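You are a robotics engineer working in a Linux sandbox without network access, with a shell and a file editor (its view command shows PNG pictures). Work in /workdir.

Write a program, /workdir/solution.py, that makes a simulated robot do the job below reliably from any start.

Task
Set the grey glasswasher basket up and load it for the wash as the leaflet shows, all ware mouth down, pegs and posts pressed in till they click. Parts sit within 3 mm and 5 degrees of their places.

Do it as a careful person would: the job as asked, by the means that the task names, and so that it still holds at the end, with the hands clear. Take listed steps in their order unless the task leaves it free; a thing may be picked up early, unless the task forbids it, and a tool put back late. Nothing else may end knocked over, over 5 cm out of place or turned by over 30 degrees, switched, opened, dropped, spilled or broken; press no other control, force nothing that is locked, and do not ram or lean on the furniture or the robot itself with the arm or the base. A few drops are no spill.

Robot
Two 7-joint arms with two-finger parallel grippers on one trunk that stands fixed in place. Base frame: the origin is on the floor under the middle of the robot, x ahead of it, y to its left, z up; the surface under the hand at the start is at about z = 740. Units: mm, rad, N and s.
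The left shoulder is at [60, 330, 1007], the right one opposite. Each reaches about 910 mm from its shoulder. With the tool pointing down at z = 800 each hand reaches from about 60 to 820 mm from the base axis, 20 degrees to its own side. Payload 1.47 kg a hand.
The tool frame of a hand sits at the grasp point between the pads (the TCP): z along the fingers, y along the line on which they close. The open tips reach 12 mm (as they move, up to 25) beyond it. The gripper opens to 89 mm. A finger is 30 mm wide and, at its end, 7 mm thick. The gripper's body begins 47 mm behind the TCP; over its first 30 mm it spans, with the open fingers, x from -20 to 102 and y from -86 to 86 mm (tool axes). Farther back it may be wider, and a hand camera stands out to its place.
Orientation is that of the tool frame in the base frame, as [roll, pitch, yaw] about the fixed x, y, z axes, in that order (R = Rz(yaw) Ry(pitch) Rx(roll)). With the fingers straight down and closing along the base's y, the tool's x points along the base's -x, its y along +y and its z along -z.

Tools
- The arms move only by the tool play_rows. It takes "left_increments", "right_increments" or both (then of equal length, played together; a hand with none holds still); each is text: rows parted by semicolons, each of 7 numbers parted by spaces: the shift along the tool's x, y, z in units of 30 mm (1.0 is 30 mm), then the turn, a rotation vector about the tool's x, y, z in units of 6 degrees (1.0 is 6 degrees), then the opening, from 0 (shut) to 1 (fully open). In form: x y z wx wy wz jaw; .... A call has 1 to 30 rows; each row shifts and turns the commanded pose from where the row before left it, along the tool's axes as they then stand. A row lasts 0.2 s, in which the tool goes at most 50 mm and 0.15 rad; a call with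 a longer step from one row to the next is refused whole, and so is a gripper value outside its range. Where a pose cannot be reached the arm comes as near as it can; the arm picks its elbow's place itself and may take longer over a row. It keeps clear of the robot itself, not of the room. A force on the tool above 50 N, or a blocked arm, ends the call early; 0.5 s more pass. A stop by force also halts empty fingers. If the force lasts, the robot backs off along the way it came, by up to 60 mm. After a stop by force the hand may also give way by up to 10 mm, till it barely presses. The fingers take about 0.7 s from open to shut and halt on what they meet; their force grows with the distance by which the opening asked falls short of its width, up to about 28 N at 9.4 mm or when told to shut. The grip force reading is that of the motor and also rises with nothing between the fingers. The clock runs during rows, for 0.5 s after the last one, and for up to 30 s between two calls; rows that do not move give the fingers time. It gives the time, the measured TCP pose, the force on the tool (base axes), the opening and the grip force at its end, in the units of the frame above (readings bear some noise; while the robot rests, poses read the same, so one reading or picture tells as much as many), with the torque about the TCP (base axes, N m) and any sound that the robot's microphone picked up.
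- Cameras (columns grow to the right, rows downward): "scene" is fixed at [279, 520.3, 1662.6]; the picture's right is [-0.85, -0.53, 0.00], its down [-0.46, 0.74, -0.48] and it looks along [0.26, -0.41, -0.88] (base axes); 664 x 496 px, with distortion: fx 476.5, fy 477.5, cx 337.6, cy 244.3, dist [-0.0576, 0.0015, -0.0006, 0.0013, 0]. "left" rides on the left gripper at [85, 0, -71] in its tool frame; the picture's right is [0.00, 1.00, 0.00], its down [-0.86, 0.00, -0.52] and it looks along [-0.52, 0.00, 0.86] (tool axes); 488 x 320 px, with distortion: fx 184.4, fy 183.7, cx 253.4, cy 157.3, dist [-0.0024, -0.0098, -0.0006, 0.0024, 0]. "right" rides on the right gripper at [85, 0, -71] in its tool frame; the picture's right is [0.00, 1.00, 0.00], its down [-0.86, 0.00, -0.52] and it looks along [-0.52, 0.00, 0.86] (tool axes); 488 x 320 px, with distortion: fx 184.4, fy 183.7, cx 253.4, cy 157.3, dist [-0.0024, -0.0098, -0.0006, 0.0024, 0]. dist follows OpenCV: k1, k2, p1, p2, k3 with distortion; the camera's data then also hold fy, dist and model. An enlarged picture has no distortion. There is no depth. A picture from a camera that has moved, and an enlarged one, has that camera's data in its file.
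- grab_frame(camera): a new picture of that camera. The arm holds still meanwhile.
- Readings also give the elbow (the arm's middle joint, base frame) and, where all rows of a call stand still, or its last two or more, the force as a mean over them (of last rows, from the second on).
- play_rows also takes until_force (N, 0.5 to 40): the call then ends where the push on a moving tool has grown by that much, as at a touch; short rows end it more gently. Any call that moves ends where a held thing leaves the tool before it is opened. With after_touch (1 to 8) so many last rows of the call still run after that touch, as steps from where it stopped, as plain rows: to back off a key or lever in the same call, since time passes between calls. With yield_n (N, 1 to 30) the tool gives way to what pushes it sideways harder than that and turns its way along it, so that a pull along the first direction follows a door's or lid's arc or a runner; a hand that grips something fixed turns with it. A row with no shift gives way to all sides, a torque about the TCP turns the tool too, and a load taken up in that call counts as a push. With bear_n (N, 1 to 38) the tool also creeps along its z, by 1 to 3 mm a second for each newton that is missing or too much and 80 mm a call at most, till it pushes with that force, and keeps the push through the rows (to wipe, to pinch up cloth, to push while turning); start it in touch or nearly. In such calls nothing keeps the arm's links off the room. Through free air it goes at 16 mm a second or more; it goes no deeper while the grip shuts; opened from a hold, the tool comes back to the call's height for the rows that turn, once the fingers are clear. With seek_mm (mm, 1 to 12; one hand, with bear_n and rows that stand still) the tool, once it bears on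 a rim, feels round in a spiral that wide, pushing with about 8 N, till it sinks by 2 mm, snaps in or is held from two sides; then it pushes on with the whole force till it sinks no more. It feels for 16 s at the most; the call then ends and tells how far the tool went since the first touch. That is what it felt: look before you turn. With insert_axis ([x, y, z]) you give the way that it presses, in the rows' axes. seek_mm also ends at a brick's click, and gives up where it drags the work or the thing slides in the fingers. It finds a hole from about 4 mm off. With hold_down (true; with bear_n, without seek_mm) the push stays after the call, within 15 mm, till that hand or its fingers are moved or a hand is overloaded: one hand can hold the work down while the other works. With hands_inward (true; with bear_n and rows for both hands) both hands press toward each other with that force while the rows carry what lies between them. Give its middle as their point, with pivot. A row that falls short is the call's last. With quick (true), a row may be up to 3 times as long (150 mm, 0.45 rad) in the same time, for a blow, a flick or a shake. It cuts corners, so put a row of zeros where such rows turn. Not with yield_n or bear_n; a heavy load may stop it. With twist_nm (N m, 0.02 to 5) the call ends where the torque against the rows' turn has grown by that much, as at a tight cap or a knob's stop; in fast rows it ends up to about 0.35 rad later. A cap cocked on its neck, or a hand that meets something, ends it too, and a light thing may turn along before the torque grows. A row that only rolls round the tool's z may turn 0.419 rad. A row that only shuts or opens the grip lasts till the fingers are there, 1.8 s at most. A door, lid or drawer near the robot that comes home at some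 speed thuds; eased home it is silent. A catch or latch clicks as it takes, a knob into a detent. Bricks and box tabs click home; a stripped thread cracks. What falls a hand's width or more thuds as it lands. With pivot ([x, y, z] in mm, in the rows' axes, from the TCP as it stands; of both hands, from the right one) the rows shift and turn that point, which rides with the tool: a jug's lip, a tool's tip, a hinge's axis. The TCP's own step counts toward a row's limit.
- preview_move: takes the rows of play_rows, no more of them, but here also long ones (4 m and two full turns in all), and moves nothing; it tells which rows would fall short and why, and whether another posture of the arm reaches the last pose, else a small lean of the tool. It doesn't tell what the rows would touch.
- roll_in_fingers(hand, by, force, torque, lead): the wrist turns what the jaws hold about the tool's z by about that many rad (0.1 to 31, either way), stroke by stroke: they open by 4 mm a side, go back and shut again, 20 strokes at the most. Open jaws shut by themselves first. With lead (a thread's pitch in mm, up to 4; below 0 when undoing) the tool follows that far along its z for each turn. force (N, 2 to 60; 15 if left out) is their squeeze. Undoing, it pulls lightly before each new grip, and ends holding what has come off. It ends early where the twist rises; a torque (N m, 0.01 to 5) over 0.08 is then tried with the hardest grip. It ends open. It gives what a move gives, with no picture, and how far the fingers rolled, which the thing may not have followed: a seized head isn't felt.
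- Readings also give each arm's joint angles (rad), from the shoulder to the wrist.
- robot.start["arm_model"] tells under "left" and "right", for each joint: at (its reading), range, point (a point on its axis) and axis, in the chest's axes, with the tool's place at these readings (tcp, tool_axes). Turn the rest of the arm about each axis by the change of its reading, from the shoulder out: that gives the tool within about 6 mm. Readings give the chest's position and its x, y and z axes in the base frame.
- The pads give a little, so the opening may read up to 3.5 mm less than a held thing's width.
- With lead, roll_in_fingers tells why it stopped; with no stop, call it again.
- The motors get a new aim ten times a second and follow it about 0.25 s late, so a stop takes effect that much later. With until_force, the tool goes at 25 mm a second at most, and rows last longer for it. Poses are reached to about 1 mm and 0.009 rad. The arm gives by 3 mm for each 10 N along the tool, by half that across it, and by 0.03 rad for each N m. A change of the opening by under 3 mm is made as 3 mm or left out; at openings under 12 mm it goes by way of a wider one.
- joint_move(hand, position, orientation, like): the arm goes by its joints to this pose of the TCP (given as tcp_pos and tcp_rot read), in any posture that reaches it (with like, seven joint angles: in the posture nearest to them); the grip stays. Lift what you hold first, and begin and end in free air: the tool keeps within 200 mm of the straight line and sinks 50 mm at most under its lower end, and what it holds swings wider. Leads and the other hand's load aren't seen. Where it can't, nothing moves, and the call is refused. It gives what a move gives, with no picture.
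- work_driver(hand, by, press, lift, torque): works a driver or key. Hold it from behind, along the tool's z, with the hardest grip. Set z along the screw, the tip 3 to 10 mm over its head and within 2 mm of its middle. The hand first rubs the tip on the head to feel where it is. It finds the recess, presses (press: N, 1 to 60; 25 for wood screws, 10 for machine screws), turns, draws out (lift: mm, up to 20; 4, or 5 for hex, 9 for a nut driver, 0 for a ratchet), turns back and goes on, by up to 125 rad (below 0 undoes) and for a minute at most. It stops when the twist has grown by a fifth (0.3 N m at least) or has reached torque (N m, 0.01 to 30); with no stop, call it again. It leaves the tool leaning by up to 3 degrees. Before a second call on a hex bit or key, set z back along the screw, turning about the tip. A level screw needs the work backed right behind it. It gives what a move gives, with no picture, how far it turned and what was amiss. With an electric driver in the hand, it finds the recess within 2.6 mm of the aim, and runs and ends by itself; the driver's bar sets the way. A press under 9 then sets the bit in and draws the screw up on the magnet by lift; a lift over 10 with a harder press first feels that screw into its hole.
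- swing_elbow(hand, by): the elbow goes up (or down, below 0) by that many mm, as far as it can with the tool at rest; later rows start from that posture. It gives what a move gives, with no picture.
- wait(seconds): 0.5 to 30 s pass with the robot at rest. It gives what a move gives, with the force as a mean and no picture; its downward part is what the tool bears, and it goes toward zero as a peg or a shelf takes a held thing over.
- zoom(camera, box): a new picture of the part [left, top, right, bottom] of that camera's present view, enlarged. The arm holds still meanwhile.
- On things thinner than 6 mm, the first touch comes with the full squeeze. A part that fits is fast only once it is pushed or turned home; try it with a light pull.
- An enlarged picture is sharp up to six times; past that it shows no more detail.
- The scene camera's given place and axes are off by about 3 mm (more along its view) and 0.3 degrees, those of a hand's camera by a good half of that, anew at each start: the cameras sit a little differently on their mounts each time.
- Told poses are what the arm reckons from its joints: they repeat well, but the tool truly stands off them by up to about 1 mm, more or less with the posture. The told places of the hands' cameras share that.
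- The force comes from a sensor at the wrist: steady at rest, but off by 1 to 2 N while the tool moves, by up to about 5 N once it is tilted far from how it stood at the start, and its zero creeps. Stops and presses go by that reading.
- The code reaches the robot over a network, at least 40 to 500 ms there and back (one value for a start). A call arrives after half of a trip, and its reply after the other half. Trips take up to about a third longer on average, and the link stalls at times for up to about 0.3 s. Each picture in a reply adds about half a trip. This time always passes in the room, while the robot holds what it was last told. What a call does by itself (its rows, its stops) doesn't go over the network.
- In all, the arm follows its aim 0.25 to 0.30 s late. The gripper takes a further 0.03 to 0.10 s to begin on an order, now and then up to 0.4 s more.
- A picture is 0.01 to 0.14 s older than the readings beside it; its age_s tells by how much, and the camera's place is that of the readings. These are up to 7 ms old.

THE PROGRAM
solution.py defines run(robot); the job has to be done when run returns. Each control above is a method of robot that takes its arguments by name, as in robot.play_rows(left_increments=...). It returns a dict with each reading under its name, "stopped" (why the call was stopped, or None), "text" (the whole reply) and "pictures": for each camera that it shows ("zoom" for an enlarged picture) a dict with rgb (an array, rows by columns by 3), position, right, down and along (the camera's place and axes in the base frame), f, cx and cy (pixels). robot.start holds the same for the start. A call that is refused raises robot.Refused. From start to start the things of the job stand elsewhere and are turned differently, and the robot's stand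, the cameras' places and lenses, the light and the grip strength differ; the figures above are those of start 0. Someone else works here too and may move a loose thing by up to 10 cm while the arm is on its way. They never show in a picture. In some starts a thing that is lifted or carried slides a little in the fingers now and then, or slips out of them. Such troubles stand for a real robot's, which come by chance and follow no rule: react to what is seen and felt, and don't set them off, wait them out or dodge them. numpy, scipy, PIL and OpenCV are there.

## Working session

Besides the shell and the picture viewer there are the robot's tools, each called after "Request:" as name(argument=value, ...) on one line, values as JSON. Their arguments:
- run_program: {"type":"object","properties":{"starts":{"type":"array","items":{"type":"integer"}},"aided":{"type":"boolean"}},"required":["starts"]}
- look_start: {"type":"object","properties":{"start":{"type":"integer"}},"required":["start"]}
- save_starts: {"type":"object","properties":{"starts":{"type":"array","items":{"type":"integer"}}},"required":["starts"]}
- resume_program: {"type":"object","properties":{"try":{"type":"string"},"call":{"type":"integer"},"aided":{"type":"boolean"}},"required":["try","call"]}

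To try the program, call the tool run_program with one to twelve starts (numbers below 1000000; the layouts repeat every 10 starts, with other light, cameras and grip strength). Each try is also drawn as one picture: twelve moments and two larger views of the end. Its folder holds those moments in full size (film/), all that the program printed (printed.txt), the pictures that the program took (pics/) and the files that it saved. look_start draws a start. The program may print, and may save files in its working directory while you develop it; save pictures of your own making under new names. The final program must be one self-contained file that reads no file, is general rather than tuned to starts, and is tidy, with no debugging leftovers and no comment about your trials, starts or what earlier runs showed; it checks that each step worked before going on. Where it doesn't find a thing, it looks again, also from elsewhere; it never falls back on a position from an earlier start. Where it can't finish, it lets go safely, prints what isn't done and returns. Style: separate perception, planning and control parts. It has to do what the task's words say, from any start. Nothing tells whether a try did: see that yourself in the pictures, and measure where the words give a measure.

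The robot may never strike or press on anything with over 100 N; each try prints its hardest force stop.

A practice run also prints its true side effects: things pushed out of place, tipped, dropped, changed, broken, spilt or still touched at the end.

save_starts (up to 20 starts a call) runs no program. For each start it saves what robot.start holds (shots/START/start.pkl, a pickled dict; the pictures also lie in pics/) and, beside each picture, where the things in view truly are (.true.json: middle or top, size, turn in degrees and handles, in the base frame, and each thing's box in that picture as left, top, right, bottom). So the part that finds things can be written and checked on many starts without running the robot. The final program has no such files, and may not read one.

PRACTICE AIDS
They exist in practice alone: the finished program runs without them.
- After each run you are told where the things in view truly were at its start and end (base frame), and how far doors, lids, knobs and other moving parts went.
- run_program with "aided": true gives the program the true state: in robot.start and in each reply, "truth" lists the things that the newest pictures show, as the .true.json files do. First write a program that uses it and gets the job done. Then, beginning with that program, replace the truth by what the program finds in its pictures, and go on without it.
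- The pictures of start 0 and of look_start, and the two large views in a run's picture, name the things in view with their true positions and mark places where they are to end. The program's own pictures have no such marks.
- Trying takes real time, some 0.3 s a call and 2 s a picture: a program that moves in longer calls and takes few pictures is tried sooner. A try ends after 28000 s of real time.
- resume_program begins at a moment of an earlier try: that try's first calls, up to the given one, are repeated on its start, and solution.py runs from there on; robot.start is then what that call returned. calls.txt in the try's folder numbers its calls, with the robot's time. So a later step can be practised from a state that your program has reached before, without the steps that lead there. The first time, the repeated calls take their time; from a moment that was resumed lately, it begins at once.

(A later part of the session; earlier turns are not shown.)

```bash
cd /workdir; for s in 70 71 72 74 75 79; do echo == $s; grep -v '^\[' runs/031_start$s/log.txt | cut -c1-150 | uniq -c | head -20; done
```

```text
== 70
      1 orange peg: the orange peg did not come between the fingers
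      1 far right post: the post has slipped from the fingers
      1 real 3588 s, sim 2092 s, 2 lines
== 71
      1 right red beaker: the red beaker is no longer where it was
      1 near left post: the left hand did not get there
      1 real 3809 s, sim 2250 s, 2 lines
== 72
      1 right cross divider: the cross divider has slipped from the fingers
      1 far left post: the post has slipped from the fingers
      1 near left post: the post has slipped from the fingers
      3 near right post: no post is to be found
      1 not done: the near right post
      1 real 4782 s, sim 2609 s, 7 lines
== 74
      1 right red beaker: the red beaker is no longer where it was
      2 far right post: the post has shifted in the fingers
      1 far right post: it did not go in
      1 real 3507 s, sim 2041 s, 4 lines
== 75
      5 left cross divider: it did not go in
      1 left cross divider: the cross divider has shifted in the fingers
      1 left cross divider: the basket is not where it was
      1 far right post: the post has slipped from the fingers
      1 real 4214 s, sim 2439 s, 8 lines
== 79
      1 near long divider: the long divider is no longer where it was
      1 left cross divider: the cross divider is no longer where it was
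      2 left cross divider: the cross divider lies where it can't be taken
      1 real 3774 s, sim 2223 s, 4 lines
```

```bash
cd /workdir; grep -n "near left post: the post has slipped" runs/031_start72/log.txt; n=$(grep -n "near left post: the post has slipped" runs/031_start72/log.txt | cut -d: -f1); sed -n "$((n-25)),$((n+30))p" runs/031_start72/log.txt | cut -c1-200
```

```text
771:near left post: the post has slipped from the fingers
[ 1698 #894]      . F [-0.8  1.7  4.4] z 837.7 xy [ 660.3 -163.2] lead [ -5.7   5.3 -31.9]
[ 1698 #894]   press  left 1.67 -> 1.50  (24s)
[ 1701 #898]   register r471 -> True  
[ 1701 #898]   register r472 -> True  
[ 1701 #898]   fit r473 [v242 v243] -> <post [ 670.6 -170.7  788.7] ax[-0.    0.01  1.  ] yaw15.6 s0.82>  
[ 1701 #898]   measure  far right post [v242 v243] -> None ERR [ 0.7  -0.21 -0.6 ] 0.9mm 0.4deg s0.82 clicks 5 
[ 1706 #900]  > inspect <post [ 747.3 -317.8  748.9] ax[-0.54 -0.84 -0.01] yaw-32.7 s0.87>
[ 1712 #902]   change_posture  left -> None  
[ 1719 #906]   find_round r474 post [v244 v245] [-401.35 -281.35] -> [<post [ 747.9 -318.1  750.2] ax[-0.53 -0.84  0.12] yaw-31.8 s0.77>]  (4s)
[ 1719 #906]   refit_spigot r475 [v244 v245] -> <post [ 747.4 -318.6  748.1] ax[-0.55 -0.84  0.06] yaw-33.3 s0.88>  
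[ 1719 #906]   fit r476 [v244 v245] -> <post [ 746.9 -319.1  747.5] ax[-0.54 -0.84  0.05] yaw-31.5 s0.89>  
[ 1719 #906]   refit_spigot r477 [v244 v245] -> <post [ 747.1 -319.1  748.1] ax[-0.55 -0.84  0.04] yaw-31.7 s0.89>  
[ 1719 #906]   laid_flat r478 [v244 v245] -> <post [ 747.3 -318.8  750.2] ax[-0.55 -0.84  0.  ] yaw-33.0 s0.90>  
[ 1719 #906]  plan_pick r479 near left post -> [1.90 <G p[ 9.5 16.5 -0.5] z[-0.5  -0.87  0.  ] w22.0/35.0 c0.31>]  (22s)
[ 1719 #906]  plan_pick r480 near left post -> [inf None]  (8s)
[ 1719 #906]  > pick <post [ 747.3 -318.8  750.2] ax[-0.55 -0.84  0.  ] yaw-33.0 s0.90> [v244 v245] <G p[ 9.5 16.5 -0.5] z[-0.5  -0.87  0.  ] w22.0/35.0 c0.31> right
[ 1737 #909]   fit r481 [v244 v245 v246] -> <post [ 747.4 -318.5  749.4] ax[-0.54 -0.84  0.01] yaw-32.1 s0.90>  
[ 1737 #909]   support r482 [v246] -> 0.91  
[ 1743 #911]   feel  right [  0.56  -0.71 -29.99] 4 -> 30.39 of 30.0 f4 F=[-0.3  0.3  1. ] q=[-0.2   1.03  0.4   1.11 -0.43  1.06 -0.78] (3s)
[ 1744 #912]   take  right -> True w=21.8 F=[-0.3  0.3  1.2] (5s)
[ 1745 #913]   feel  right [ 0.  0. 24.] 4 -> 24.20 of 24.0 f20 F=[-0.2  0.1  0.6] q=[-0.21  1.    0.41  1.1  -0.41  1.1  -0.79] (2s)
[ 1745 #913]  plan_place r483 near left post -> [inf None]  
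[ 1745 #913]  plan_handover r484 near left post -> [<T [ 574.9 -269.6  889.3] z[0.   0.77 0.64] x[-0.87 -0.32  0.38]> <G p[-0.  -0.  53.1] z[ 0.  0. -1.] w22.0/34.0 c0.01>]  (3s)
[ 1745 #913]  > hand_over right <T [ 574.9 -269.6  889.3] z[0.   0.77 0.64] x[-0.87 -0.32  0.38]> <G p[-0.  -0.  53.1] z[ 0.  0. -1.] w22.0/34.0 c0.01>
[ 1750 #914]     ~ play_rows stopped in row 7 (right hand): the held thing left the tool; the commanded pose is now the measured one
near left post: the post has slipped from the fingers
[ 1750 #914]  > look_round <post [ 743.6 -315.8  860.5] ax[-0.59 -0.81 -0.01] yaw-36.9 s0.90>
[ 1761 #921]   find_round r485 post [v247 v248 v249] [-473.28 -203.28] -> [<post [ 566.9 -482.1  744.6] ax[0.48 0.78 0.4 ] yaw-33.5 s0.42>]  (2s)
[ 1761 #921]   find_round r486 post [v247 v248 v249] [-473.28 -203.28] -> [<post [ 563.6 -200.9  829.6] ax[ 0.87 -0.23  0.43] yaw34.1 s0.49> <post [ 894.3 -253.4  796.2] ax[-0.85 -0.11  0.51] yaw2.6 s
[ 1761 #921]  > survey [post] 0
[ 1789 #933]   find_round r487 post [v250 v251 v252 v253 v254 v255] [-609.55   85.45] -> [<post [504.5  86.3 761.6] ax[ 0.88 -0.14  0.45] yaw-34.0 s0.86> <post [ 671.6 -100.9  766. ] ax[-0.04 -1.    0
[ 1789 #933]   refit_spigot r488 [v250 v251 v252 v253 v254 v255] -> <post [502.9  83.9 768. ] ax[ 0.92 -0.12  0.38] yaw-42.2 s0.83>  (2s)
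[ 1789 #933]   refit_spigot r489 [v250 v251 v252 v253 v254 v255] -> <post [ 669.6 -148.6  768.8] ax[ 0.03  1.   -0.04] yaw-1.3 s0.81>  (2s)
[ 1789 #933]   refit_spigot r490 [v250 v251 v252 v253 v254 v255] -> <post [837.8  35.1 773.9] ax[-0.18 -0.08  0.98] yaw-2.6 s0.72>  
[ 1789 #933]   refit_spigot r491 [v250 v251 v252 v253 v254 v255] -> <post [630.1  85.9 763.4] ax[-0.96 -0.09  0.28] yaw-33.5 s0.62>  
[ 1789 #933]   refit_spigot r492 [v250 v251 v252 v253 v254 v255] -> <post [475.5  80.  780.7] ax[-0.39  0.29 -0.87] yaw-0.2 s0.71>  
[ 1789 #933]   refit_spigot r493 [v250 v251 v252 v253 v254 v255] -> <post [668.1  10.7 770.9] ax[ 0.04  0.94 -0.34] yaw-0.6 s0.63>  
[ 1789 #933]   refit_spigot r494 [v250 v251 v252 v253 v254 v255] -> <post [677.3  27.3 789.4] ax[-0.02 -1.   -0.08] yaw-0.3 s0.53>  (2s)
[ 1789 #933]   refit_spigot r495 [v250 v251 v252 v253 v254 v255] -> <post [824.9  60.2 772.8] ax[ 0.69 -0.49 -0.54] yaw43.5 s0.59>  
[ 1789 #933]  > survey [post] 1
[ 1845 #948]   change_posture  right -> None  
[ 1860 #958]   find_round r496 post [-609.55  510.45] -> [<post [ 543.9 -512.   749.6] ax[0.59 0.81 0.02] yaw-36.1 s0.97> <post [550.8  72.5 762.8] ax[-1.   -0.02  0.01] yaw114.1 s0.69> <post [625.2  
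[ 1860 #958]   refit_spigot r497 -> <post [550.8  72.5 762.7] ax[-1.   -0.02  0.01] yaw95.1 s0.70>  (3s)
[ 1860 #958]   refit_spigot r498 -> <post [625.5  70.9 743.3] ax[0.99 0.1  0.13] yaw147.6 s0.65>  (3s)
[ 1860 #958]   refit_spigot r499 -> <post [525.8  64.2 744.7] ax[0.98 0.17 0.07] yaw-79.9 s0.61>  (4s)
[ 1860 #958]   refit_spigot r500 -> <post [ 441.3 -126.1  754.2] ax[ 0.22 -0.93 -0.3 ] yaw13.2 s0.62>  (3s)
[ 1860 #958]   refit_spigot r501 -> <post [488.3  63.5 737.3] ax[-0.95  0.2   0.22] yaw65.1 s0.60>  (3s)
[ 1860 #958]   find_round r502 post [-609.55  510.45] -> [<post [596.3 -20.7 769.9] ax[-0.28 -0.59 -0.76] yaw-10.1 s0.59> <post [584.5  52.5 730.4] ax[-0.18  0.47  0.86] yaw6.8 s0.59> <post [607.8  63
[ 1860 #958]  > inspect <post [ 543.9 -512.   749.6] ax[0.59 0.81 0.02] yaw-36.1 s0.97>
[ 1896 #960]   change_posture  left -> None  
[ 1902 #964]   find_round r503 post [v266 v267] [-549.39 -429.39] -> [<post [ 543.6 -512.2  750.4] ax[ 0.59  0.81 -0.  ] yaw-36.2 s0.94>]  (8s)
[ 1902 #964]   fit r504 [v266 v267] -> <post [ 543.6 -512.2  750.4] ax[0.59 0.81 0.  ] yaw-36.2 s0.94>  
[ 1902 #964]   refit_spigot r505 [v266 v267] -> <post [ 543.7 -512.3  750.9] ax[ 0.59  0.81 -0.01] yaw-36.0 s0.94>  
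[ 1902 #964]   laid_flat r506 [v266 v267] -> <post [ 543.7 -512.2  750.3] ax[0.59 0.81 0.  ] yaw-36.0 s0.91>  
[ 1902 #964]  plan_pick r507 near left post -> [1.73 <G p[  3.3 -18.7   7.5] z[-0.17  0.98  0.  ] w22.0/35.0 c0.00>]  (24s)
[ 1902 #964]  plan_pick r508 near left post -> [inf None]  (5s)
```

```bash
cd /workdir; sed -n 330,650p src/50_planning.py
```

```text
def spins(kind, step=15):
    """The turns about its own z that leave a thing looking the same."""
    return np.arange(0, 360, 180 if kind.profile is None else step) * DEG


def nearest_twin(thing, pose):
    """Of the poses in which the thing looks the same, the one that is turned most like the given pose."""
    twins = [thing.pose @ make_pose(axes=turn(Z * spin)) for spin in spins(thing.kind)]
    twin = max(twins, key=lambda twin: np.trace(twin[:3, :3].T @ pose[:3, :3]))
    return twin if thing.kind.profile is None else twin @ make_pose(axes=turn(Z * swing_and_roll(twin, pose)[1]))


def grasp_cost(chain, tool, grasp, solids, way_in):
    """What it costs to bring the open hand in along the given way, and to close it."""
    gap = least_gap(carry(tool, finger_points(round(grasp.opening))), solids, 4)
    for pose, opening in [(tool, grasp.width)] + [(shifted(tool, share * way_in), grasp.opening)
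                                                  for share in (0, 0.2, 0.5, 1)]:
        if gap < 0.8:
            return np.inf
        gap = room(pose, opening, solids, gap, 1.5 if grasp.rough else 5)
    cost = 1.5 * shortfall(gap, 4, 0.8) + 2 * shortfall(chain.slack(shifted(tool, way_in)), -8, -16)
    return cost + reach_cost(chain, tool) if np.isfinite(cost) else cost


def plan_place(chain, scene, place, grasp):
    """The cost and the tool pose for seating a thing that is held so."""
    seat, solids = scene.seat(place), scene.solids(place)
    tools = [seat @ grasp.spun(spin).tool for spin in spins(place.kind)]
    options = [(stretch_cost(chain, tool) + 0.1 * (1 - tool[0, 0]), tool) for tool in tools]
    return cheapest([(cost, tool) for cost, tool in options if tool[2, 2] < -0.6],
                    lambda tool: scene.risk(tool) + grasp_cost(chain, tool, grasp, solids, Z * (place.entry + 10)))


def placing_grasps(chain, scene, place):
    """The grasps from above with which this arm can seat the thing, with that cost added."""
    grasps = []
    for grasp in sorted(top_grasps(place.kind), key=lambda grasp: grasp.cost):
        if place.kind.profile is not None and grasps and grasp.cost > min(other.cost for other in grasps) + 0.9:
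            break
        grasp.cost += plan_place(chain, scene, place, grasp)[0]
        if np.isfinite(grasp.cost):
            grasps.append(grasp)
    return grasps


def takeovers(held, grasps, kind):
    """The (cost, grasp) pairs with which the other hand finds room beside the hand that holds a thing."""
    giver = [solid.at(held.tool) for solid in finger_solids(held.width)] + hand_solids(held.tool, held.opening)
    crosswise = yaw_of(held.tool @ make_pose(axes=turn(Z * np.pi / 2))) * (kind not in DIVIDERS)
    pairs = []
    for grasp in grasps:
        for spun in (grasp.spun(spin) for spin in spins(kind, 30) + crosswise):
            gap = least_gap(carry(spun.tool, finger_points(round(spun.width))), giver, 4)
            if gap > 1:
                apart = least_gap(carry(spun.tool, body_points(round(spun.opening))), giver, 30)
                pairs.append((spun.cost + shortfall(gap, 4, 1) + shortfall(apart, 30, 12), spun))
    return [(cost, grasp) for cost, grasp in pairs if np.isfinite(cost)]


HANDOVER_COST = 1.5
DETOUR_COST = 5.0
ROUGH_COST = 8.0


def plan_pick(chain, other_chain, scene, thing, place):
    """The cost and the grasp for picking a thing up on its way to its place.

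    A thing that stands is taken from above and goes straight there. One that
    lies, or is too far off for that, is handed over. Where that can't be done,
    it is taken in any way, to be laid down at a better spot.
    """
    kind, scene = thing.kind, scene.variant([thing])
    solids = scene.solids()
    direct = placing_grasps(chain, scene, place) if thing.axis[2] > 0.3 else []
    if kind not in DIVIDERS:
        indirect = side_grasps(kind) + end_grasps(kind)
    elif thing.upright:
        indirect = top_grasps(kind) if scene.misses_at(thing.middle) else []
    else:
        indirect = edge_grasps((0, -25, 25, -60, 60))
    onward = placing_grasps(other_chain, scene, place) if indirect else []
    options = []
    for grasp in direct + indirect:
        for spun in (grasp.spun(spin) for spin in spins(kind, 10)):
            tool = spun.on(thing)
            if tool[2, 2] < -0.45 and chain.slack(tool) > -Chain.RESERVE:
                cost = spun.cost + lean_cost(tool) + 0.1 * (1 - tool[0, 0]) + HANDOVER_COST * (grasp not in direct)
                options.append((cost, (spun, grasp)))
    known = {}

    def extra_cost(option):
        spun, grasp = option
        tool = spun.on(thing)
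        cost = scene.risk(tool) + grasp_cost(chain, tool, spun, solids, -APPROACH * tool[:3, 2])
        if np.isfinite(cost) and grasp not in direct:
            if grasp not in known:
                known[grasp] = min([cost for cost, _ in takeovers(grasp, onward, kind)] + [DETOUR_COST])
            cost += known[grasp]
        return cost

    cost, option = cheapest(options, extra_cost)
    plans = [(cost, option and option[0])]
    if cost > ROUGH_COST and kind.stem and abs(thing.axis[2]) < 0.35:
        plans.append(plan_tight_pick(chain, scene, thing, rough_grasps(thing)))
    if cost > ROUGH_COST and kind in DIVIDERS and not thing.upright:
        plans.append(plan_tight_pick(chain, scene, thing, edge_grasps(np.arange(-80, 81, 2.5))))
    return min(plans, key=lambda plan: plan[0])


def plan_tight_pick(chain, scene, thing, grasps):
    """The cost and the best of these grasps for getting a thing out of a tight spot, whatever comes after."""
    solids, tools = scene.solids(), {grasp: grasp.on(thing) for grasp in grasps}
    options = [(ROUGH_COST + grasp.cost + lean_cost(tool), grasp)
               for grasp, tool in tools.items() if tool[2, 2] < -0.45 and chain.slack(tool) > -Chain.RESERVE]
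    return cheapest(options, lambda grasp: scene.risk(tools[grasp])
                    + grasp_cost(chain, tools[grasp], grasp, solids, -APPROACH * tools[grasp][:3, 2]))


def plan_handover(giver, taker, scene, place, held):
    """The thing's pose for passing it between the hands, and the taker's grasp; None if there is no way.

    The best spot is on the parts' side of the basket, well in from the table's edge.
    """
    pairs = sorted(takeovers(held, placing_grasps(taker, scene, place), place.kind), key=lambda pair: pair[0])[:24]
    solids = scene.solids()
    towards = np.sign(taker.shoulder[1])
    best_spot = scene.basket.pose[:3, 3] + (20, -220, -BASKET_HEIGHT)
    from_above = held.tool[2, 2] < -0.9
    attitudes = lattice([1], range(0, 180, 30)) if from_above else lattice((30, 50, 70), (60, 90, 120, 150))
    options = []
    for x, y, height in lattice((0, -75, -150), (0, 100, 220, 340), (150, 210)):
        for lean, heading in attitudes * DEG:
            axis = turn(Z * towards * heading) @ turn(Y * lean) @ Z
            level = make_pose(best_spot + (x, y, height), axes_along(axis, Z))
            for spin in spins(place.kind, 30) - np.arctan2(*-held.tool[1::-1, 2]):
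                pose = level @ make_pose(axes=turn(Z * spin))
                if (pose @ held.tool)[2, 2] < -0.3:
                    cost = height / 300 - x / 250 + y / 400 + abs(heading - 100 * DEG) / 3
                    cost += 0.3 * (lean_cost(pose @ held.tool) + 1.5 * lean ** 2)
                    options += [(cost + more, (pose, grasp)) for more, grasp in pairs]
    known = {}

    def hand_cost(chain, tool, opening, other_arm=()):
        cost = shortfall(room(tool, opening, solids, 40), 40, 20)
        return cost + reach_cost(chain, tool, other_arm) if np.isfinite(cost) else cost

    def giving(pose):
        tool = pose @ held.tool
        cost = hand_cost(giver, tool, held.opening)
        return cost, giver.link_solids(giver.posture(tool)) if np.isfinite(cost) else None

    def extra_cost(option):
        pose, grasp = option
        if id(pose) not in known:
            known[id(pose)] = giving(pose)
        cost, links = known[id(pose)]
        tool = pose @ grasp.tool
        if links is None or room(backed(tool, APPROACH / 2), grasp.opening, links, 30) < 30:
            return np.inf
        cost += hand_cost(taker, tool, grasp.opening, links + hand_solids(pose @ held.tool, held.opening))
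        return cost + scene.risk(tool)

    return cheapest(options, extra_cost)[1]


def resting_axes(load):
    """The (cost, axes) pairs in which a held thing can be left on a floor; a divider left on its edge topples."""
    axis = load.pose[:3, 1] if load.kind in DIVIDERS else load.axis
    plumb, level = np.copysign(Z, axis[2]), unit(axis * (1, 1, 0))
    goals = [(0, plumb), (6, level)] if load.kind in DIVIDERS else [(0, plumb if abs(axis[2]) > 0.7 else level)]
    return [(cost, turn(unit(np.cross(axis, goal)) * angle_between(axis, goal)) @ load.pose[:3, :3])
            for cost, goal in goals]


def resting_poses(scene, load):
    """The (cost, pose) pairs for leaving a held thing where one like it stood, or on a free spot."""
    kind = load.kind
    pairs = [(0.0, thing.pose @ make_pose(axes=turn(Z * spin))) for thing in scene.vacated for spin in spins(kind, 30)
             if not kind.stem and (thing.kind is kind or thing.kind in WARE and kind in WARE)]
    spots = [(1 + (y < -90), carry(scene.basket.pose, np.array([x, y, -BASKET_HEIGHT])))
             for x, y in lattice((-170, -140), np.arange(-360, 91, 45))]
    if scene.holder:
        spots += [(0, spot) for spot in carry(scene.holder.pose, lattice(np.arange(25, 126, 25), (-25, 0, 25), [0]))]
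    for (spot_cost, spot), (cost, axes) in itertools.product(spots, resting_axes(load)):
        solids = [solid for solid in scene.solids() if solid.top > spot[2] + 3]
        for yaw in np.arange(0, 360, 30) * DEG:
            pose = make_pose(spot, turn(Z * yaw) @ axes)
            points = carry(pose, np.vstack(kind.pieces))
            pose = shifted(pose, spot - (*points[:, :2].mean(0), points[:, 2].min()))
            crowding = shortfall(least_gap(Thing(kind, pose).skin(6), solids, 30), 30, 8)
            pairs.append((spot_cost + cost + crowding + 0.2 * abs(pose[1, 2]), pose))
    return pairs


def plan_lay_down(chain, scene, load, held):
    """The tool pose for laying a thing down as it is held, within easy reach."""
    solids, things = scene.solids(), solids_of(thing for thing in scene.loose if proven(thing))
    options = []
    for cost, pose in resting_poses(scene, load):
        laid, tool = Thing(load.kind, pose), pose @ held.tool
        if least_gap(laid.skin(12), things, 2) > 1:
            options.append((cost + 0.1 * lean_cost(tool) + 2 * scene.misses_at(laid.middle), tool))
    return cheapest(options, lambda tool: scene.risk(tool)
                    + grasp_cost(chain, shifted(tool, 1.5 * Z), held, solids, 60 * Z))[1]


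# --- Views and routes --------------------------------------------------------

SIGHT_LINE = unit([-0.42, 0, 0.9])     # in the tool frame, from the camera out over the fingertips


def plan_view(chain, tool, opening, solids, other_arm, points, distance, direction_cost, screens, barred):
    """A tool pose from which its camera sees the points, given the cost of each line of sight.

    The screens may hide the points; poses like the barred ones are left out.
    """
    target = points.mean(0)
    sight_axes = axes_along(SIGHT_LINE)
    options = []
    for direction in -spread_directions(range(0, 76, 15), 20 * DEG):
        seen = np.ones(len(points), bool)
        for solid in screens:
            seen &= ~solid.hides(target - distance * direction, points)
        cost = direction_cost(direction) + 3 * (1 - seen.mean())
        for yaw in np.arange(0, 360, 30) * DEG:
            axes = axes_along(direction, turn(Z * yaw) @ X) @ sight_axes.T
            turning = np.linalg.norm(rotvec_of(tool[:3, :3].T @ axes))
            for farther in (1, 1.25, 1.6):
                pose = make_pose(target - farther * distance * direction - axes @ CAMERA_PLACE, axes)
                if chain.slack(pose) > 0 and pose[2, 2] < -0.1:
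                    options.append((cost + 0.1 * lean_cost(pose) + 0.1 * turning + 2 * (farther - 1), pose))

    def extra_cost(pose):
        if any(way < 90 and angle < 0.7 for way, angle in (pose_gap(pose, other) for other in barred)):
            return np.inf
        cost = shortfall(room(pose, opening, solids + other_arm, 45), 45, 25)
        return cost + reach_cost(chain, pose, other_arm) if np.isfinite(cost) else cost

    return cheapest(options, extra_cost)[1]


def side_view(load, tool):
    """The cost of each line of sight for watching a held thing: low, and across that of the hand's own camera."""
    if load.kind.profile is None:
        return lambda direction: 3 * (0.7 - min(abs(direction @ tool[:3, 1]), 0.7)) + 0.5 * (direction[2] + 0.5) ** 2
    return lambda direction: 3 * (0.65 - min(abs(direction @ tool[:3, 1]), 0.65)) ** 2 + 3 * (direction[2] + 0.4) ** 2


def within_reach(chain, tool):
    """The pose, drawn towards the shoulder if the arm would fall short of it."""
    inward = unit((chain.shoulder - tool[:3, 3]) * (1, 1, 0))
    return shifted(tool, inward * 1.1 * max(0.0, -4 - chain.slack(tool)))


class Router:
    """Finds a way for one arm, with what it holds, clear of the things and of the other arm."""

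    AMPLE = np.array([15.0, 35.0, 15.0])    # hand to things, hand to the other arm, links to the other arm
    BARE = np.array([2.0, 8.0, 2.0])
    DODGES = ((0, 0), (90, 0), (0, 120), (180, 0), (0, 260), (120, 150))    # back, and to the arm's own side

    def __init__(self, chain, joints, opening, held, solids, other_arm):
        self.chain, self.joints, self.opening = chain, joints, opening
        self.solids, self.other_arm = solids, other_arm
        self.cargo = held.skin(8) if held else finger_points(round(opening))
        self.extent = np.vstack([self.cargo, body_points(round(opening))])
        self.least_height = CARRYING_HEIGHT if held else SAFE_HEIGHT

    def gaps(self, tool, joints):
        hand = [least_gap(carry(tool, self.cargo), solids, room(tool, self.opening, solids, enough))
                for solids, enough in zip((self.solids, self.other_arm), self.AMPLE)]
        return np.array(hand + [link_room(self.chain, joints, self.other_arm, self.AMPLE[2])])

    def lifted(self, tool, height):
        return shifted(tool, Z * max(0.0, height - carry(tool, self.extent)[:, 2].min()))

    def dodged(self, tool, back, aside):
        side = np.sign(self.chain.shoulder[1])
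        aside = np.clip(REST[1] - side * tool[1, 3], 0, aside)
        return shifted(tool, side * aside * Y - back * tool[:3, 2] * (1, 1, 0))

    def route(self, start, goal, extra_roll, height, dodge):
        first, last = self.dodged(start, *dodge), self.dodged(goal, *dodge)
        corners = [start, first, self.lifted(first, height), self.lifted(last, height), last, goal]
        poses = []
        for leg, (a, b) in enumerate(zip(corners, corners[1:])):
            if leg == 2:
                poses += [self.lifted(pose, height) for pose in blend(a, b, 0.14, 38, extra_roll, eased=True)]
            elif pose_gap(a, b)[0] > 1:
                poses += blend(a, b, 0.14, 30, eased=True)
        return [within_reach(self.chain, pose) for pose in poses[:-1]] + [goal]

    def lack(self, poses, wanted):
        """By how much the way falls short of the wanted gaps; endless if it can't be gone."""
        lack, floor = 0.0, np.minimum(wanted, self.BARE)
        for pose, joints in zip(poses, self.chain.track(self.joints, poses)):
            gaps = self.gaps(pose, joints)
            if (gaps < floor).any() or joints[3] > max(Chain.MOST_FOLDED, self.joints[3]):
                return np.inf
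            lack = max(lack, *(wanted - gaps))
        return lack

    def plan(self, start, goal, table):
        """Tool poses, one to a row, that lead up, across and down to the goal; None if there is no way."""
        wanted = self.gaps(start, self.joints)
        wanted[:2] = np.minimum(wanted, self.gaps(goal, self.joints))[:2]
        extra_roll = self.chain.winding(self.joints, start, goal)
        distance, angle = pose_gap(start, goal)
        heights = [-np.inf] if distance + 60 * (angle + abs(extra_roll)) < 130 else []
        heights += [table + self.least_height + 35 * k for k in range(5)]
        best = (np.inf, None)
        for dodge, height in itertools.product(self.DODGES, heights):
            poses = self.route(start, goal, extra_roll, height, dodge)
            best = min(best, (self.lack(poses, wanted - (2, 2, 4)), poses), key=lambda pair: pair[0])
            if best[0] == 0:
                break
        return best[1]
```

```bash
cd /workdir; cat src/60_control.py
```

```text
# =============================================================================
# Control: the arms
# =============================================================================

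EMPTY_GRIP = 0.4
LIGHT_TOUCH = 0.8       # the least force that stands out in the readings of an arm at rest
LONGEST_LEAD = 34.0     # an arm whose aim is farther ahead of it counts as blocked


class Trouble(Exception):
    """A step did not work out; the job looks again and retries."""


class Blocked(Trouble):
    """An arm could not go where it was sent."""


class Lost(Trouble):
    """A thing is not to be found anywhere on the table."""


class Astray(Trouble):
    """A thing is not where it was last known to be."""

    def __init__(self, message, thing):
        super().__init__(f"the {thing.kind.name} {message}")
        self.thing = thing


class Slipped(Astray):
    """A thing has left the fingers."""


def told_pose(readings, side):
    return make_pose(readings[f"{side}_tcp_pos"], Rotation.from_euler("xyz", readings[f"{side}_tcp_rot"]).as_matrix())


class Arm:
    """One arm with its gripper and camera."""

    def __init__(self, rig, side):
        self.rig, self.side = rig, side
        self.chain = Chain(rig.robot.start, side)
        self.rest = make_pose(REST * (1, np.sign(self.chain.shoulder[1]), 1), pointing_down(0))
        self.aim = self.pose            # the commanded pose, which rows add to
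        self.jaw = FULL_OPENING         # the commanded opening
        self.held = None                # what it holds, in the tool frame; with no score if that is unsure
        self.gains = white_balance([rig.robot.start["pictures"][side]])
        self.mount_errors = []

    def reading(self, name):
        return np.array(self.rig.readings[f"{self.side}_{name}"], float)

    @property
    def pose(self):
        return told_pose(self.rig.readings, self.side)

    @property
    def joints(self):
        return self.reading("joint angles")

    @property
    def parked(self):
        return pose_gap(self.pose, self.rest)[0] < 8

    @property
    def twisted(self):
        """Whether the upper arm has rolled so far that the shoulder may run out of range."""
        return abs(self.joints[2]) > 1.25

    @property
    def opening(self):
        return float(self.reading("gripper_width"))

    @property
    def mount_error(self):
        return np.median(self.mount_errors, 0) if self.mount_errors else np.zeros(3)

    @property
    def load(self):
        """The held thing where it is now."""
        return self.held.at(self.pose)

    @property
    def grasp(self):
        return Grasp(inverse(self.held.pose), self.opening + 1.5, 0.0, rough=not self.held.score)

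    @property
    def solids(self):
        return self.chain.link_solids(self.joints) + hand_solids(self.pose, self.opening)

    def solids_at(self, tool):
        """Links and hand as they would stand at a tool pose near the present one."""
        joints, _ = self.chain.approach(self.joints, tool, 6)
        return self.chain.link_solids(joints) + hand_solids(tool, self.opening)

    def rows(self, poses):
        """The rows from the commanded pose through the poses, as the argument of a call."""
        rows = []
        for last, pose in zip([self.aim] + poses, poses):
            step = inverse(last) @ pose
            numbers = [*step[:3, 3] / 30, *rotvec_of(step[:3, :3]) / (6 * DEG), self.jaw / FULL_OPENING]
            rows.append(" ".join(f"{number:.5f}" for number in numbers))
        return {f"{self.side}_increments": ";".join(rows)}

    def would_meet_itself(self, poses):
        """Whether the robot, by its own reckoning, would be in its own way."""
        sampled = poses[::-int(np.ceil(len(poses) / 30))][::-1]
        return "would meet" in self.rig.call("preview_move", **self.rows(sampled))["text"]

    def play(self, poses, **options):
        """Run through the poses, one to a row; tells whether the way was gone to its end."""
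        for first in range(0, len(poses), 30):
            batch = poses[first:first + 30]
            stopped = self.rig.call("play_rows", **self.rows(batch), **options)["stopped"]
            self.aim = batch[-1]
            if stopped:
                self.aim = self.pose
            self.check_grip(stopped or "")
            if stopped:
                return False
        return True

    def check_grip(self, stopped=""):
        if self.held and (self.opening < EMPTY_GRIP or "left the tool" in stopped):
            load, self.held = self.load, None
            raise Slipped("has slipped from the fingers", load)

    def follow(self, poses):
        """Go through poses in free air."""
        finished = self.play(poses)
        distance, angle = pose_gap(self.pose, poses[-1])
        if distance > 2 or angle > 0.02:
            self.aim = self.pose
        if not finished or distance > 8 or angle > 0.06:
            raise Blocked(f"the {self.side} hand did not get there")

    def move(self, goal, step=15.0):
        self.follow(blend(self.aim, goal, 0.08, step, eased=True))

    def settle(self, goal):
        """Go to a pose, and take up what the arm stops short by."""
        self.move(goal)
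        for _ in range(2):
            pose = self.pose
            distance, angle = pose_gap(pose, goal)
            if distance < 0.6 and angle < 0.006:
                return
            self.play([make_pose(self.aim[:3, 3] + 0.7 * (goal - pose)[:3, 3],
                                 turn(0.7 * rotvec_of(goal[:3, :3] @ pose[:3, :3].T)) @ self.aim[:3, :3])])

    def feel(self, way, force, step=2.0):
        """Creep along a way till the push has grown by so much, twice at one spot; tells how far the tool got."""
        start, origin, gone = self.aim, self.pose[:3, 3], -np.inf
        for _ in range(4):
            finished = self.play(blend(self.aim, shifted(start, way), 1, step), until_force=force)
            before, gone = gone, float((self.pose[:3, 3] - origin) @ unit(way))
            if not finished:
                self.aim = shifted(start, (self.pose - start)[:3, 3] @ unit(way) * unit(way))
            if finished or gone < before + 2 or gone > np.linalg.norm(way) - 2:
                break
        return gone

    def ease_down(self, depth):
        """Go down in short steps, and give way to the side wherever a chamfer pushes, however lightly."""
        zero, bottom = self.reading("force"), self.pose[2, 3] - depth
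        for _ in range(int(depth / 1.5) + 9):
            push = self.reading("force") - zero
            if push[2] < LIGHT_TOUCH and self.pose[2, 3] < bottom:
                break
            self.play([shifted(self.aim, -1.5 * Z if push[2] < LIGHT_TOUCH else 0.7 * unit(push * (1, 1, 0)))])

    def press(self, depth, most):
        """Push straight down, harder step by step, till something clicks or has sunk by the depth.

        The aim leads the tool by what the arm gives, so the push has no sideways
        part that would drag the basket. Returns how far the tool sank.
        """
        clicks, zero, top = self.rig.clicks, self.reading("force"), self.pose[2, 3]
        start, full = self.aim, 0
        for _ in range(12):
            force = self.reading("force") - zero
            full += force[2] > most - 2.5
            if self.rig.clicks > clicks or top - self.pose[2, 3] > depth or full >= 2:
                break
            shift, spin = self.chain.give(self.joints, force - Z * min(force[2] + 12, most + 1))
            share = np.clip((LONGEST_LEAD - pose_gap(self.aim, self.pose)[0]) / np.linalg.norm(shift), 0, 1)
            full += share < 0.1
            goal = make_pose(self.aim[:3, 3] + share * shift, turn(share * spin) @ self.aim[:3, :3])
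            if not self.play(blend(self.aim, goal, 1, 3) + [goal]):
                break
        sunk = top - self.pose[2, 3]
        self.play(blend(self.aim, shifted(start, -Z * (sunk - 0.5)), 1, 8))
        return sunk

    def set_jaw(self, opening):
        opening = float(np.clip(opening, 0, FULL_OPENING))
        if abs(opening - self.jaw) > 0.5:
            self.jaw = opening
            self.play([self.aim])

    def change_posture(self, goal):
        """Go by the joints to a pose in free air, into the elbow-up posture."""
        self.rig.call("joint_move", hand=self.side, position=goal[:3, 3].tolist(),
                      orientation=Rotation.from_matrix(goal[:3, :3]).as_euler("xyz").tolist(),
                      like=self.chain.posture(goal).tolist())
        self.aim = self.pose

    def look(self, points=None, margin=10.0):
        """A view from the hand's camera: enlarged on the points, or else whole."""
        if points is None:
            picture = self.rig.call("grab_frame", camera=self.side)["pictures"][self.side]
        else:
            picture = self.rig.call("zoom", camera=self.side, box=self.frame_on(points, margin))["pictures"]["zoom"]
        blockers = hand_solids(self.pose, self.opening)[:-1] + self.rig.other(self).solids
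        return View(picture, self.gains, self.mount_error, blockers)

    def frame_on(self, points, margin):
        """The box in the hand camera's picture that holds the points."""
        start = self.rig.robot.start
        view = View(start["pictures"][self.side], mount_error=self.mount_error)
        points = carry(told_pose(start, self.side) @ inverse(self.pose), np.atleast_2d(points))
        pixels, pad = view.project(points), (margin / view.pixel_size(points))[:, None]
        low, high = np.clip((pixels - pad).min(0), 0, view.size), np.clip((pixels + pad).max(0), 0, view.size)
        size = view.size * np.clip(((high - low) / view.size).max(), 1 / 6, 0.98)
        corner = np.clip((low + high - size) / 2, 0, view.size - size)
        return [round(float(value), 1) for value in (*corner, *(corner + size))]

    def calibrate(self):
        """Measure the camera's place once more against the open fingers."""
        if len(self.mount_errors) < 5 and self.opening > FULL_OPENING - 0.5:
            error = measure_mount(self.look(carry(self.pose, lattice((-16, 16), (-55, 55), (-10, 12))), 4), self.pose)
            if error is not None:
                self.mount_errors.append(self.mount_error + error)


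class Rig:
    """The robot: its two arms and its newest readings."""

    def __init__(self, robot):
        self.robot = robot
        self.readings = dict(robot.start)
        self.clicks = 0
        self.left, self.right = Arm(self, "left"), Arm(self, "right")
        self.arms = (self.right, self.left)

    def call(self, control, **arguments):
        try:
            reply = getattr(self.robot, control)(**arguments)
        except self.robot.Refused as refusal:
            for arm in self.arms:
                arm.aim = arm.pose
            raise Blocked(f"{control} was refused: {refusal}") from refusal
        self.readings.update(reply)
        heard = reply["text"].partition("heard:")[2]
        self.clicks += "snap" in heard or "click" in heard
        return reply

    def other(self, arm):
        return self.right if arm is self.left else self.left
```

```bash
cd /workdir; n=$(grep -n "far left post: the post has slipped" runs/031_start72/log.txt | cut -d: -f1); sed -n "$((n-8)),$((n+8))p" runs/031_start72/log.txt | cut -c1-220; ls runs/031_start72 runs/031_start72/film | head -40; grep -h "slipped from" runs/0{21,22,23,24,25,26,27,28,29,30,31}_start*/printed.txt 2>/dev/null | sed 's/.*: the //' | sort | uniq -c
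```

```text
[ 1451 #770]  plan_pick r414 far left post -> [inf None]  (8s)
[ 1451 #770]  > pick <post [ 755.  -395.1  750.1] ax[ 0.96  0.29 -0.  ] yaw-72.9 s0.92> [v208 v209] <G p[ 14.1 -16.8   4.4] z[-0.62  0.74  0.26] w22.0/35.0 c0.00> right
[ 1464 #771]   change_posture  left -> None  (8s)
[ 1468 #774]   fit r415 [v208 v209 v210] -> <post [ 755.  -395.3  749.4] ax[ 0.96  0.29 -0.  ] yaw-72.9 s0.94>  
[ 1468 #774]   support r416 [v210] -> 1.00  
[ 1475 #778]   feel  right [  7.4    2.11 -29.  ] 4 -> 30.19 of 30.0 f4 F=[-0.2  0.3  0.9] q=[-0.25  0.88  0.18  1.41 -0.06  0.62 -0.4 ] (3s)
[ 1476 #779]   take  right -> True w=22.1 F=[-0.2  0.1  1.2] (6s)
[ 1478 #780]     ~ play_rows stopped in row 6 (right hand): the held thing left the tool; the commanded pose is now the measured one
far left post: the post has slipped from the fingers
[ 1478 #780]  > look_round <post [ 754.8 -395.   773.5] ax[ 0.96  0.29 -0.  ] yaw-72.9 s0.94>
[ 1479 #781]   change_posture  left -> None  
[ 1490 #788]   find_round r417 post [v211 v212 v213] [-521.87 -251.87] -> [<post [ 757.2 -400.4  749.3] ax[ 0.93  0.36 -0.01] yaw-68.3 s0.87> <post [ 748.2 -318.6  748.1] ax[-0.55 -0.84  0.02] yaw-32.7 s0.81>]  (5s)
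[ 1490 #788]   refit_spigot r418 [v211 v212 v213] -> <post [ 757.3 -400.4  749.3] ax[ 0.93  0.36 -0.01] yaw-68.3 s0.88>  
[ 1490 #788]   refit_spigot r419 [v211 v212 v213] -> <post [ 747.9 -318.1  749.1] ax[-0.53 -0.84 -0.  ] yaw-32.4 s0.81>  
[ 1490 #788]   find_round r420 post [v211 v212 v213] [-521.87 -251.87] -> [<post [ 757.3 -400.6  749.4] ax[ 0.93  0.36 -0.01] yaw-69.0 s0.88> <post [ 747.1 -321.5  735. ] ax[-0.49 -0.68  0.54] yaw-20.2 s0.54>]  (15s)
[ 1490 #788]  > inspect <post [ 466.  -277.7  757.8] ax[-0.58 -0.81  0.01] yaw-35.7 s0.90>
[ 1500 #789]   change_posture  left -> None  (7s)
runs/031_start72:
calls.txt
film
film.png
log.txt
pics
printed.txt
rec.pkl
solution.py
start.pkl
states.pkl
v

runs/031_start72/film:
00_0s.png
01_52s.png
02_142s.png
03_227s.png
04_359s.png
05_562s.png
06_886s.png
07_1101s.png
08_1361s.png
09_1706s.png
10_2144s.png
11_2609s.png
      4 amber glass has slipped from the fingers
     17 cross divider has slipped from the fingers
      3 green glass has slipped from the fingers
      5 green peg has slipped from the fingers
     11 long divider has slipped from the fingers
      3 orange peg has slipped from the fingers
     10 post has slipped from the fingers
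      6 red beaker has slipped from the fingers
      3 red peg has slipped from the fingers
```

```bash
cd /workdir; cat dev/ed.py; cat dev/dbg.py | head -120; grep -n "measure_basket" runs/031_start78/log.txt | cut -c1-200; grep -n "review" runs/031_start78/log.txt | cut -c1-200
```

```text
def sub(path,old,new):
    path='/workdir/src/'+path if '/' not in path else path
    s=open(path).read(); assert s.count(old)==1,(path,old,s.count(old)); open(path,'w').write(s.replace(old,new))
def between(path,a,b,new):
    path='/workdir/src/'+path if '/' not in path else path
    s=open(path).read(); i=s.index(a); j=s.index(b,i+1) if b else len(s); open(path,'w').write(s[:i]+new+s[j:])
G,T,P,K,L,C,S,J='10_geometry.py 20_things.py 30_perception.py 40_kinematics.py 50_planning.py 60_control.py 65_skills.py 70_job.py'.split()

# ---- debug wrappers (development only) ----
import time as _t, pickle as _pk, os as _os, traceback as _tb
np.set_printoptions(precision=2,suppress=True,linewidth=200)
_S={'t':0,'n':0,'pic':0,'depth':0,'calls':0}
_print=print
def _log(*a):
    with open('log.txt','a') as f: _print('[%5.0f #%d]'%(_S['t'],_S['calls']),' '*_S['depth'],*a,file=f)
def print(*a):
    with open('log.txt','a') as f: _print(*a,file=f)
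    _S['said']=_S.get('said',0)+1
    if _S['said']<6 or str(a[0]).startswith(('not done','real','Traceback')): _print(*a)
def _d(t):
    if t is None: return 'None'
    if isinstance(t,Thing): return '<%s %s ax%s yaw%.1f s%.2f>'%(t.kind.name,t.pose[:3,3].round(1),t.axis.round(3),np.degrees(yaw_of(t.pose)),t.score)
    if isinstance(t,Grasp): return '<G p%s z%s w%.1f/%.1f c%.2f%s>'%(t.tool[:3,3].round(1),t.tool[:3,2].round(2),t.width,t.opening,t.cost,' ROUGH'*t.rough+(' lean%.0f'%(t.lean/DEG))*bool(t.lean))
    if isinstance(t,np.ndarray) and t.shape==(4,4): return '<T %s z%s x%s>'%(t[:3,3].round(1),t[:3,2].round(2),t[:3,0].round(2))
    if isinstance(t,View): return 'v%d'%t.n
    if isinstance(t,(list,tuple)): return '['+' '.join(_d(x) for x in t[:12])+']'
    if isinstance(t,Arm): return t.side
    if isinstance(t,Place): return t.name
    if isinstance(t,Kind): return t.name
    if isinstance(t,(float,np.floating)): return '%.2f'%t
    if isinstance(t,(bool,int,np.bool_)): return str(t)
    if isinstance(t,np.ndarray) and t.size<8: return str(t)
    return '.'
_call=Rig.call
def _c(self,control,**k):
    r=_call(self,control,**k); _S['calls']+=1; _S['t']=self.readings['time']
    if _S.get('trace'): a=_S['trace']; _log('   . F',a.reading('force'),'z %.1f'%a.pose[2,3],'xy',a.pose[:2,3].round(1),'lead',(a.aim-a.pose)[:3,3].round(1))
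    odd=[l for l in r['text'].split('\n') if not l.startswith(('left_','right_','time','chest')) and 'joints allow' not in l and l.strip() and 'stops so far' not in l and 'every row is in reach' not in l]
    if odd and control not in('zoom','grab_frame'): _log('  ~',control,' | '.join(odd)[:230])
    return r
Rig.call=_c
_look=Arm.look
def _l(self,*a,**k):
    v=_look(self,*a,**k); _S['pic']+=1; v.n=_S['pic']; _os.makedirs('v',exist_ok=True)
    d=dict(v.__dict__); d['rgb']=np.clip(v.rgb,0,255).astype(np.uint8); d['blockers']=[(s.pose,s.half,s.round) for s in v.blockers]; d['tool']=self.pose; d['opening']=self.opening
    _pk.dump(d,open('v/%d.pkl'%v.n,'wb')); return v
Arm.look=_l
def _plain(x):
    if isinstance(x,Thing): return ('T',x.kind.name,x.pose,x.score)
    if isinstance(x,View): return ('V',x.n,x.eye)
    if isinstance(x,Solid): return ('S',x.pose,x.half,x.round)
    if isinstance(x,Kind): return ('K',x.name)
    if isinstance(x,Grasp): return ('G',x.tool,x.width,x.cost,x.play,x.rough,x.lean)
    if isinstance(x,Chain): return ('C','left' if x.shoulder[1]>0 else 'right')
    if isinstance(x,Place): return ('P',x.name)
    if isinstance(x,Scene): return ('Sc',_plain(x.basket),_plain(x.holder),_plain(x.fixtures),_plain(x.loose),[_plain(p.thing) for p in x.places],[p.clicked for p in x.places],_plain(x.vacated),list(x.misses),list(x.failed_tools))
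    if isinstance(x,(list,tuple)): return [_plain(y) for y in x]
    if isinstance(x,(np.ndarray,float,int,np.floating,bool,np.bool_)) or x is None: return x
    return None
_REC=[]
def _wrap(owner,name,pre=False,post=True,inner=False,extra=None):
    f=owner[name] if isinstance(owner,dict) else getattr(owner,name)
    def g(*a,**k):
        if inner and _S.get('in'): return f(*a,**k)
        args=a if isinstance(owner,dict) or owner is Arm else a[1:]
        if pre: _log('>',name,*[_d(x) for x in args]); _S['depth']+=1
        t0=_t.time(); pa=_plain(a) if inner else None
        if inner: _S['in']=True
        try: r=f(*a,**k)
        finally:
            if pre: _S['depth']-=1
            if inner: _S['in']=False
        tag=''
        if inner: _REC.append((name,pa if name not in('register','support','measure_mount') else None,{q:_plain(w) for q,w in k.items()},_plain(r))); tag='r%d'%(len(_REC)-1)
        if post: _log(name,tag,*([] if pre else [x for x in map(_d,args) if x!='.' and '. .' not in x and not x.startswith('<') and len(x)<40 and not x[1:2].isdigit()]),'->',_d(r),extra(*a) if extra else '','(%.0fs)'%(_t.time()-t0) if _t.time()-t0>1.5 else '')
        return r
    if isinstance(owner,dict): owner[name]=g
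    else: setattr(owner,name,g)
for _n in 'find_fallen_dividers refit_divider right_way_up laid_flat fit_on_floor steady_fit refit_spigot fit find_round find_dividers find_in_hand measure_mount register holder_under support plan_pick plan_place plan_handover plan_lay_down'.split(): _wrap(globals(),_n,inner=True)
for _n in 'find_leaflet find_canisters'.split(): _wrap(globals(),_n,inner=True)
for _n in 'survey inspect look_round find_basket check_basket'.split(): _wrap(Scout,_n,pre=True,post=False)
for _n in 'pick mend hand_over lay_down seat press_home'.split(): _wrap(Handler,_n,pre=True,post=False)
_wrap(Handler,'take',extra=lambda s,arm,*a:'w=%.1f F=%s'%(arm.opening,arm.reading('force')))
_wrap(Handler,'measure',extra=lambda s,place,*a:'ERR %s %.1fmm %.1fdeg s%.2f clicks %d'%((place.thing.pose-place.pose)[:3,3],place.error[0],place.error[1]/DEG,place.thing.score,s.rig.clicks))
_press=Arm.press
def _p(self,*a):
    _S['trace']=self; r=_press(self,*a); _S['trace']=None; return r
Arm.press=_p
_wrap(Arm,'press')
_wrap(Arm,'feel',extra=lambda arm,way,force,*a:'of %.1f f%s F=%s q=%s'%(np.linalg.norm(way),force,arm.reading('force'),arm.reading('joint angles')))
_wrap(Arm,'change_posture')
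_route=Scout.route
def _r(self,arm,goal):
    t0=_t.time(); r=_route(self,arm,goal)
    if r is None or _t.time()-t0>3:
        _REC.append(('route',[_plain(self.scene),arm.side,goal,[(a.aim,a.pose,a.joints,a.opening,_plain(a.held)) for a in self.rig.arms]],{},None))
        _log('route r%d'%(len(_REC)-1),arm.side,_d(arm.aim),_d(goal),'NONE' if r is None else len(r),'(%.0fs)'%(_t.time()-t0))
    return r
Scout.route=_r
_wrap(Job,'review',pre=True,post=False)
_KINDS={k.name:k for k in [BASKET,HOLDER,LONG_DIVIDER,CROSS_DIVIDER,POST]+PEGS+WARE}
def _un(x):
    if isinstance(x,list): return [_un(y) for y in x]
    if isinstance(x,tuple):
        if x[0]=='T': return Thing(_KINDS[x[1]],x[2],x[3])
        if x[0]=='S': return Solid(*x[1:])
    return x
_STATES={}
_adv=Job.advance
def _a(self,place):
    _STATES[_S['calls']]=(_plain(self.scene),[(a.aim,a.jaw,_plain(a.held),a.gains,list(a.mount_errors)) for a in self.rig.arms],dict((k,v) for k,v in self.rig.readings.items() if k not in('pictures','truth')))
    _pk.dump(_STATES,open('states.pkl','wb')); _pk.dump((_REC,{}),open('rec.pkl','wb'))
    if _S['t']>4300: raise SystemError('too long')
    return _adv(self,place)
Job.advance=_a
def _resume(robot,run_name,call):
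    root='/workdir/runs/%s/'%run_name; now=robot.start
    robot.start=_pk.load(open(root+'start.pkl','rb')); _pk.dump(robot.start,open('start.pkl','wb'))
    job=Job(robot); sc,arms,readings=_pk.load(open(root+'states.pkl','rb'))[call]
    job.rig.readings.update(readings); job.rig.readings.update(now); _S['calls']=call
    s=job.scene; s.basket,s.holder,s.fixtures,s.loose=map(_un,sc[1:5])
    for p,t in zip(s.places,sc[5]): p.thing=_un(t)
    for p,c in zip(s.places,sc[6] if len(sc)>6 else [bool(p.thing and p.kind.stem) for p in s.places]): p.clicked=c
    if len(sc)>6: s.vacated,s.misses,s.failed_tools=_un(sc[7]),sc[8],sc[9]
    for a,(aim,jaw,held,gains,me) in zip(job.rig.arms,arms): a.aim,a.jaw,a.held,a.gains,a.mount_errors=aim,jaw,_un(held),gains,me
    job.rig.call('wait',seconds=0.5); globals().get('AFTER',lambda j:(j.work(),j.finish()))(job)
_run=run
861:[ 2137 #1059]  > review
1072:[ 2639 #1311]  > review
```

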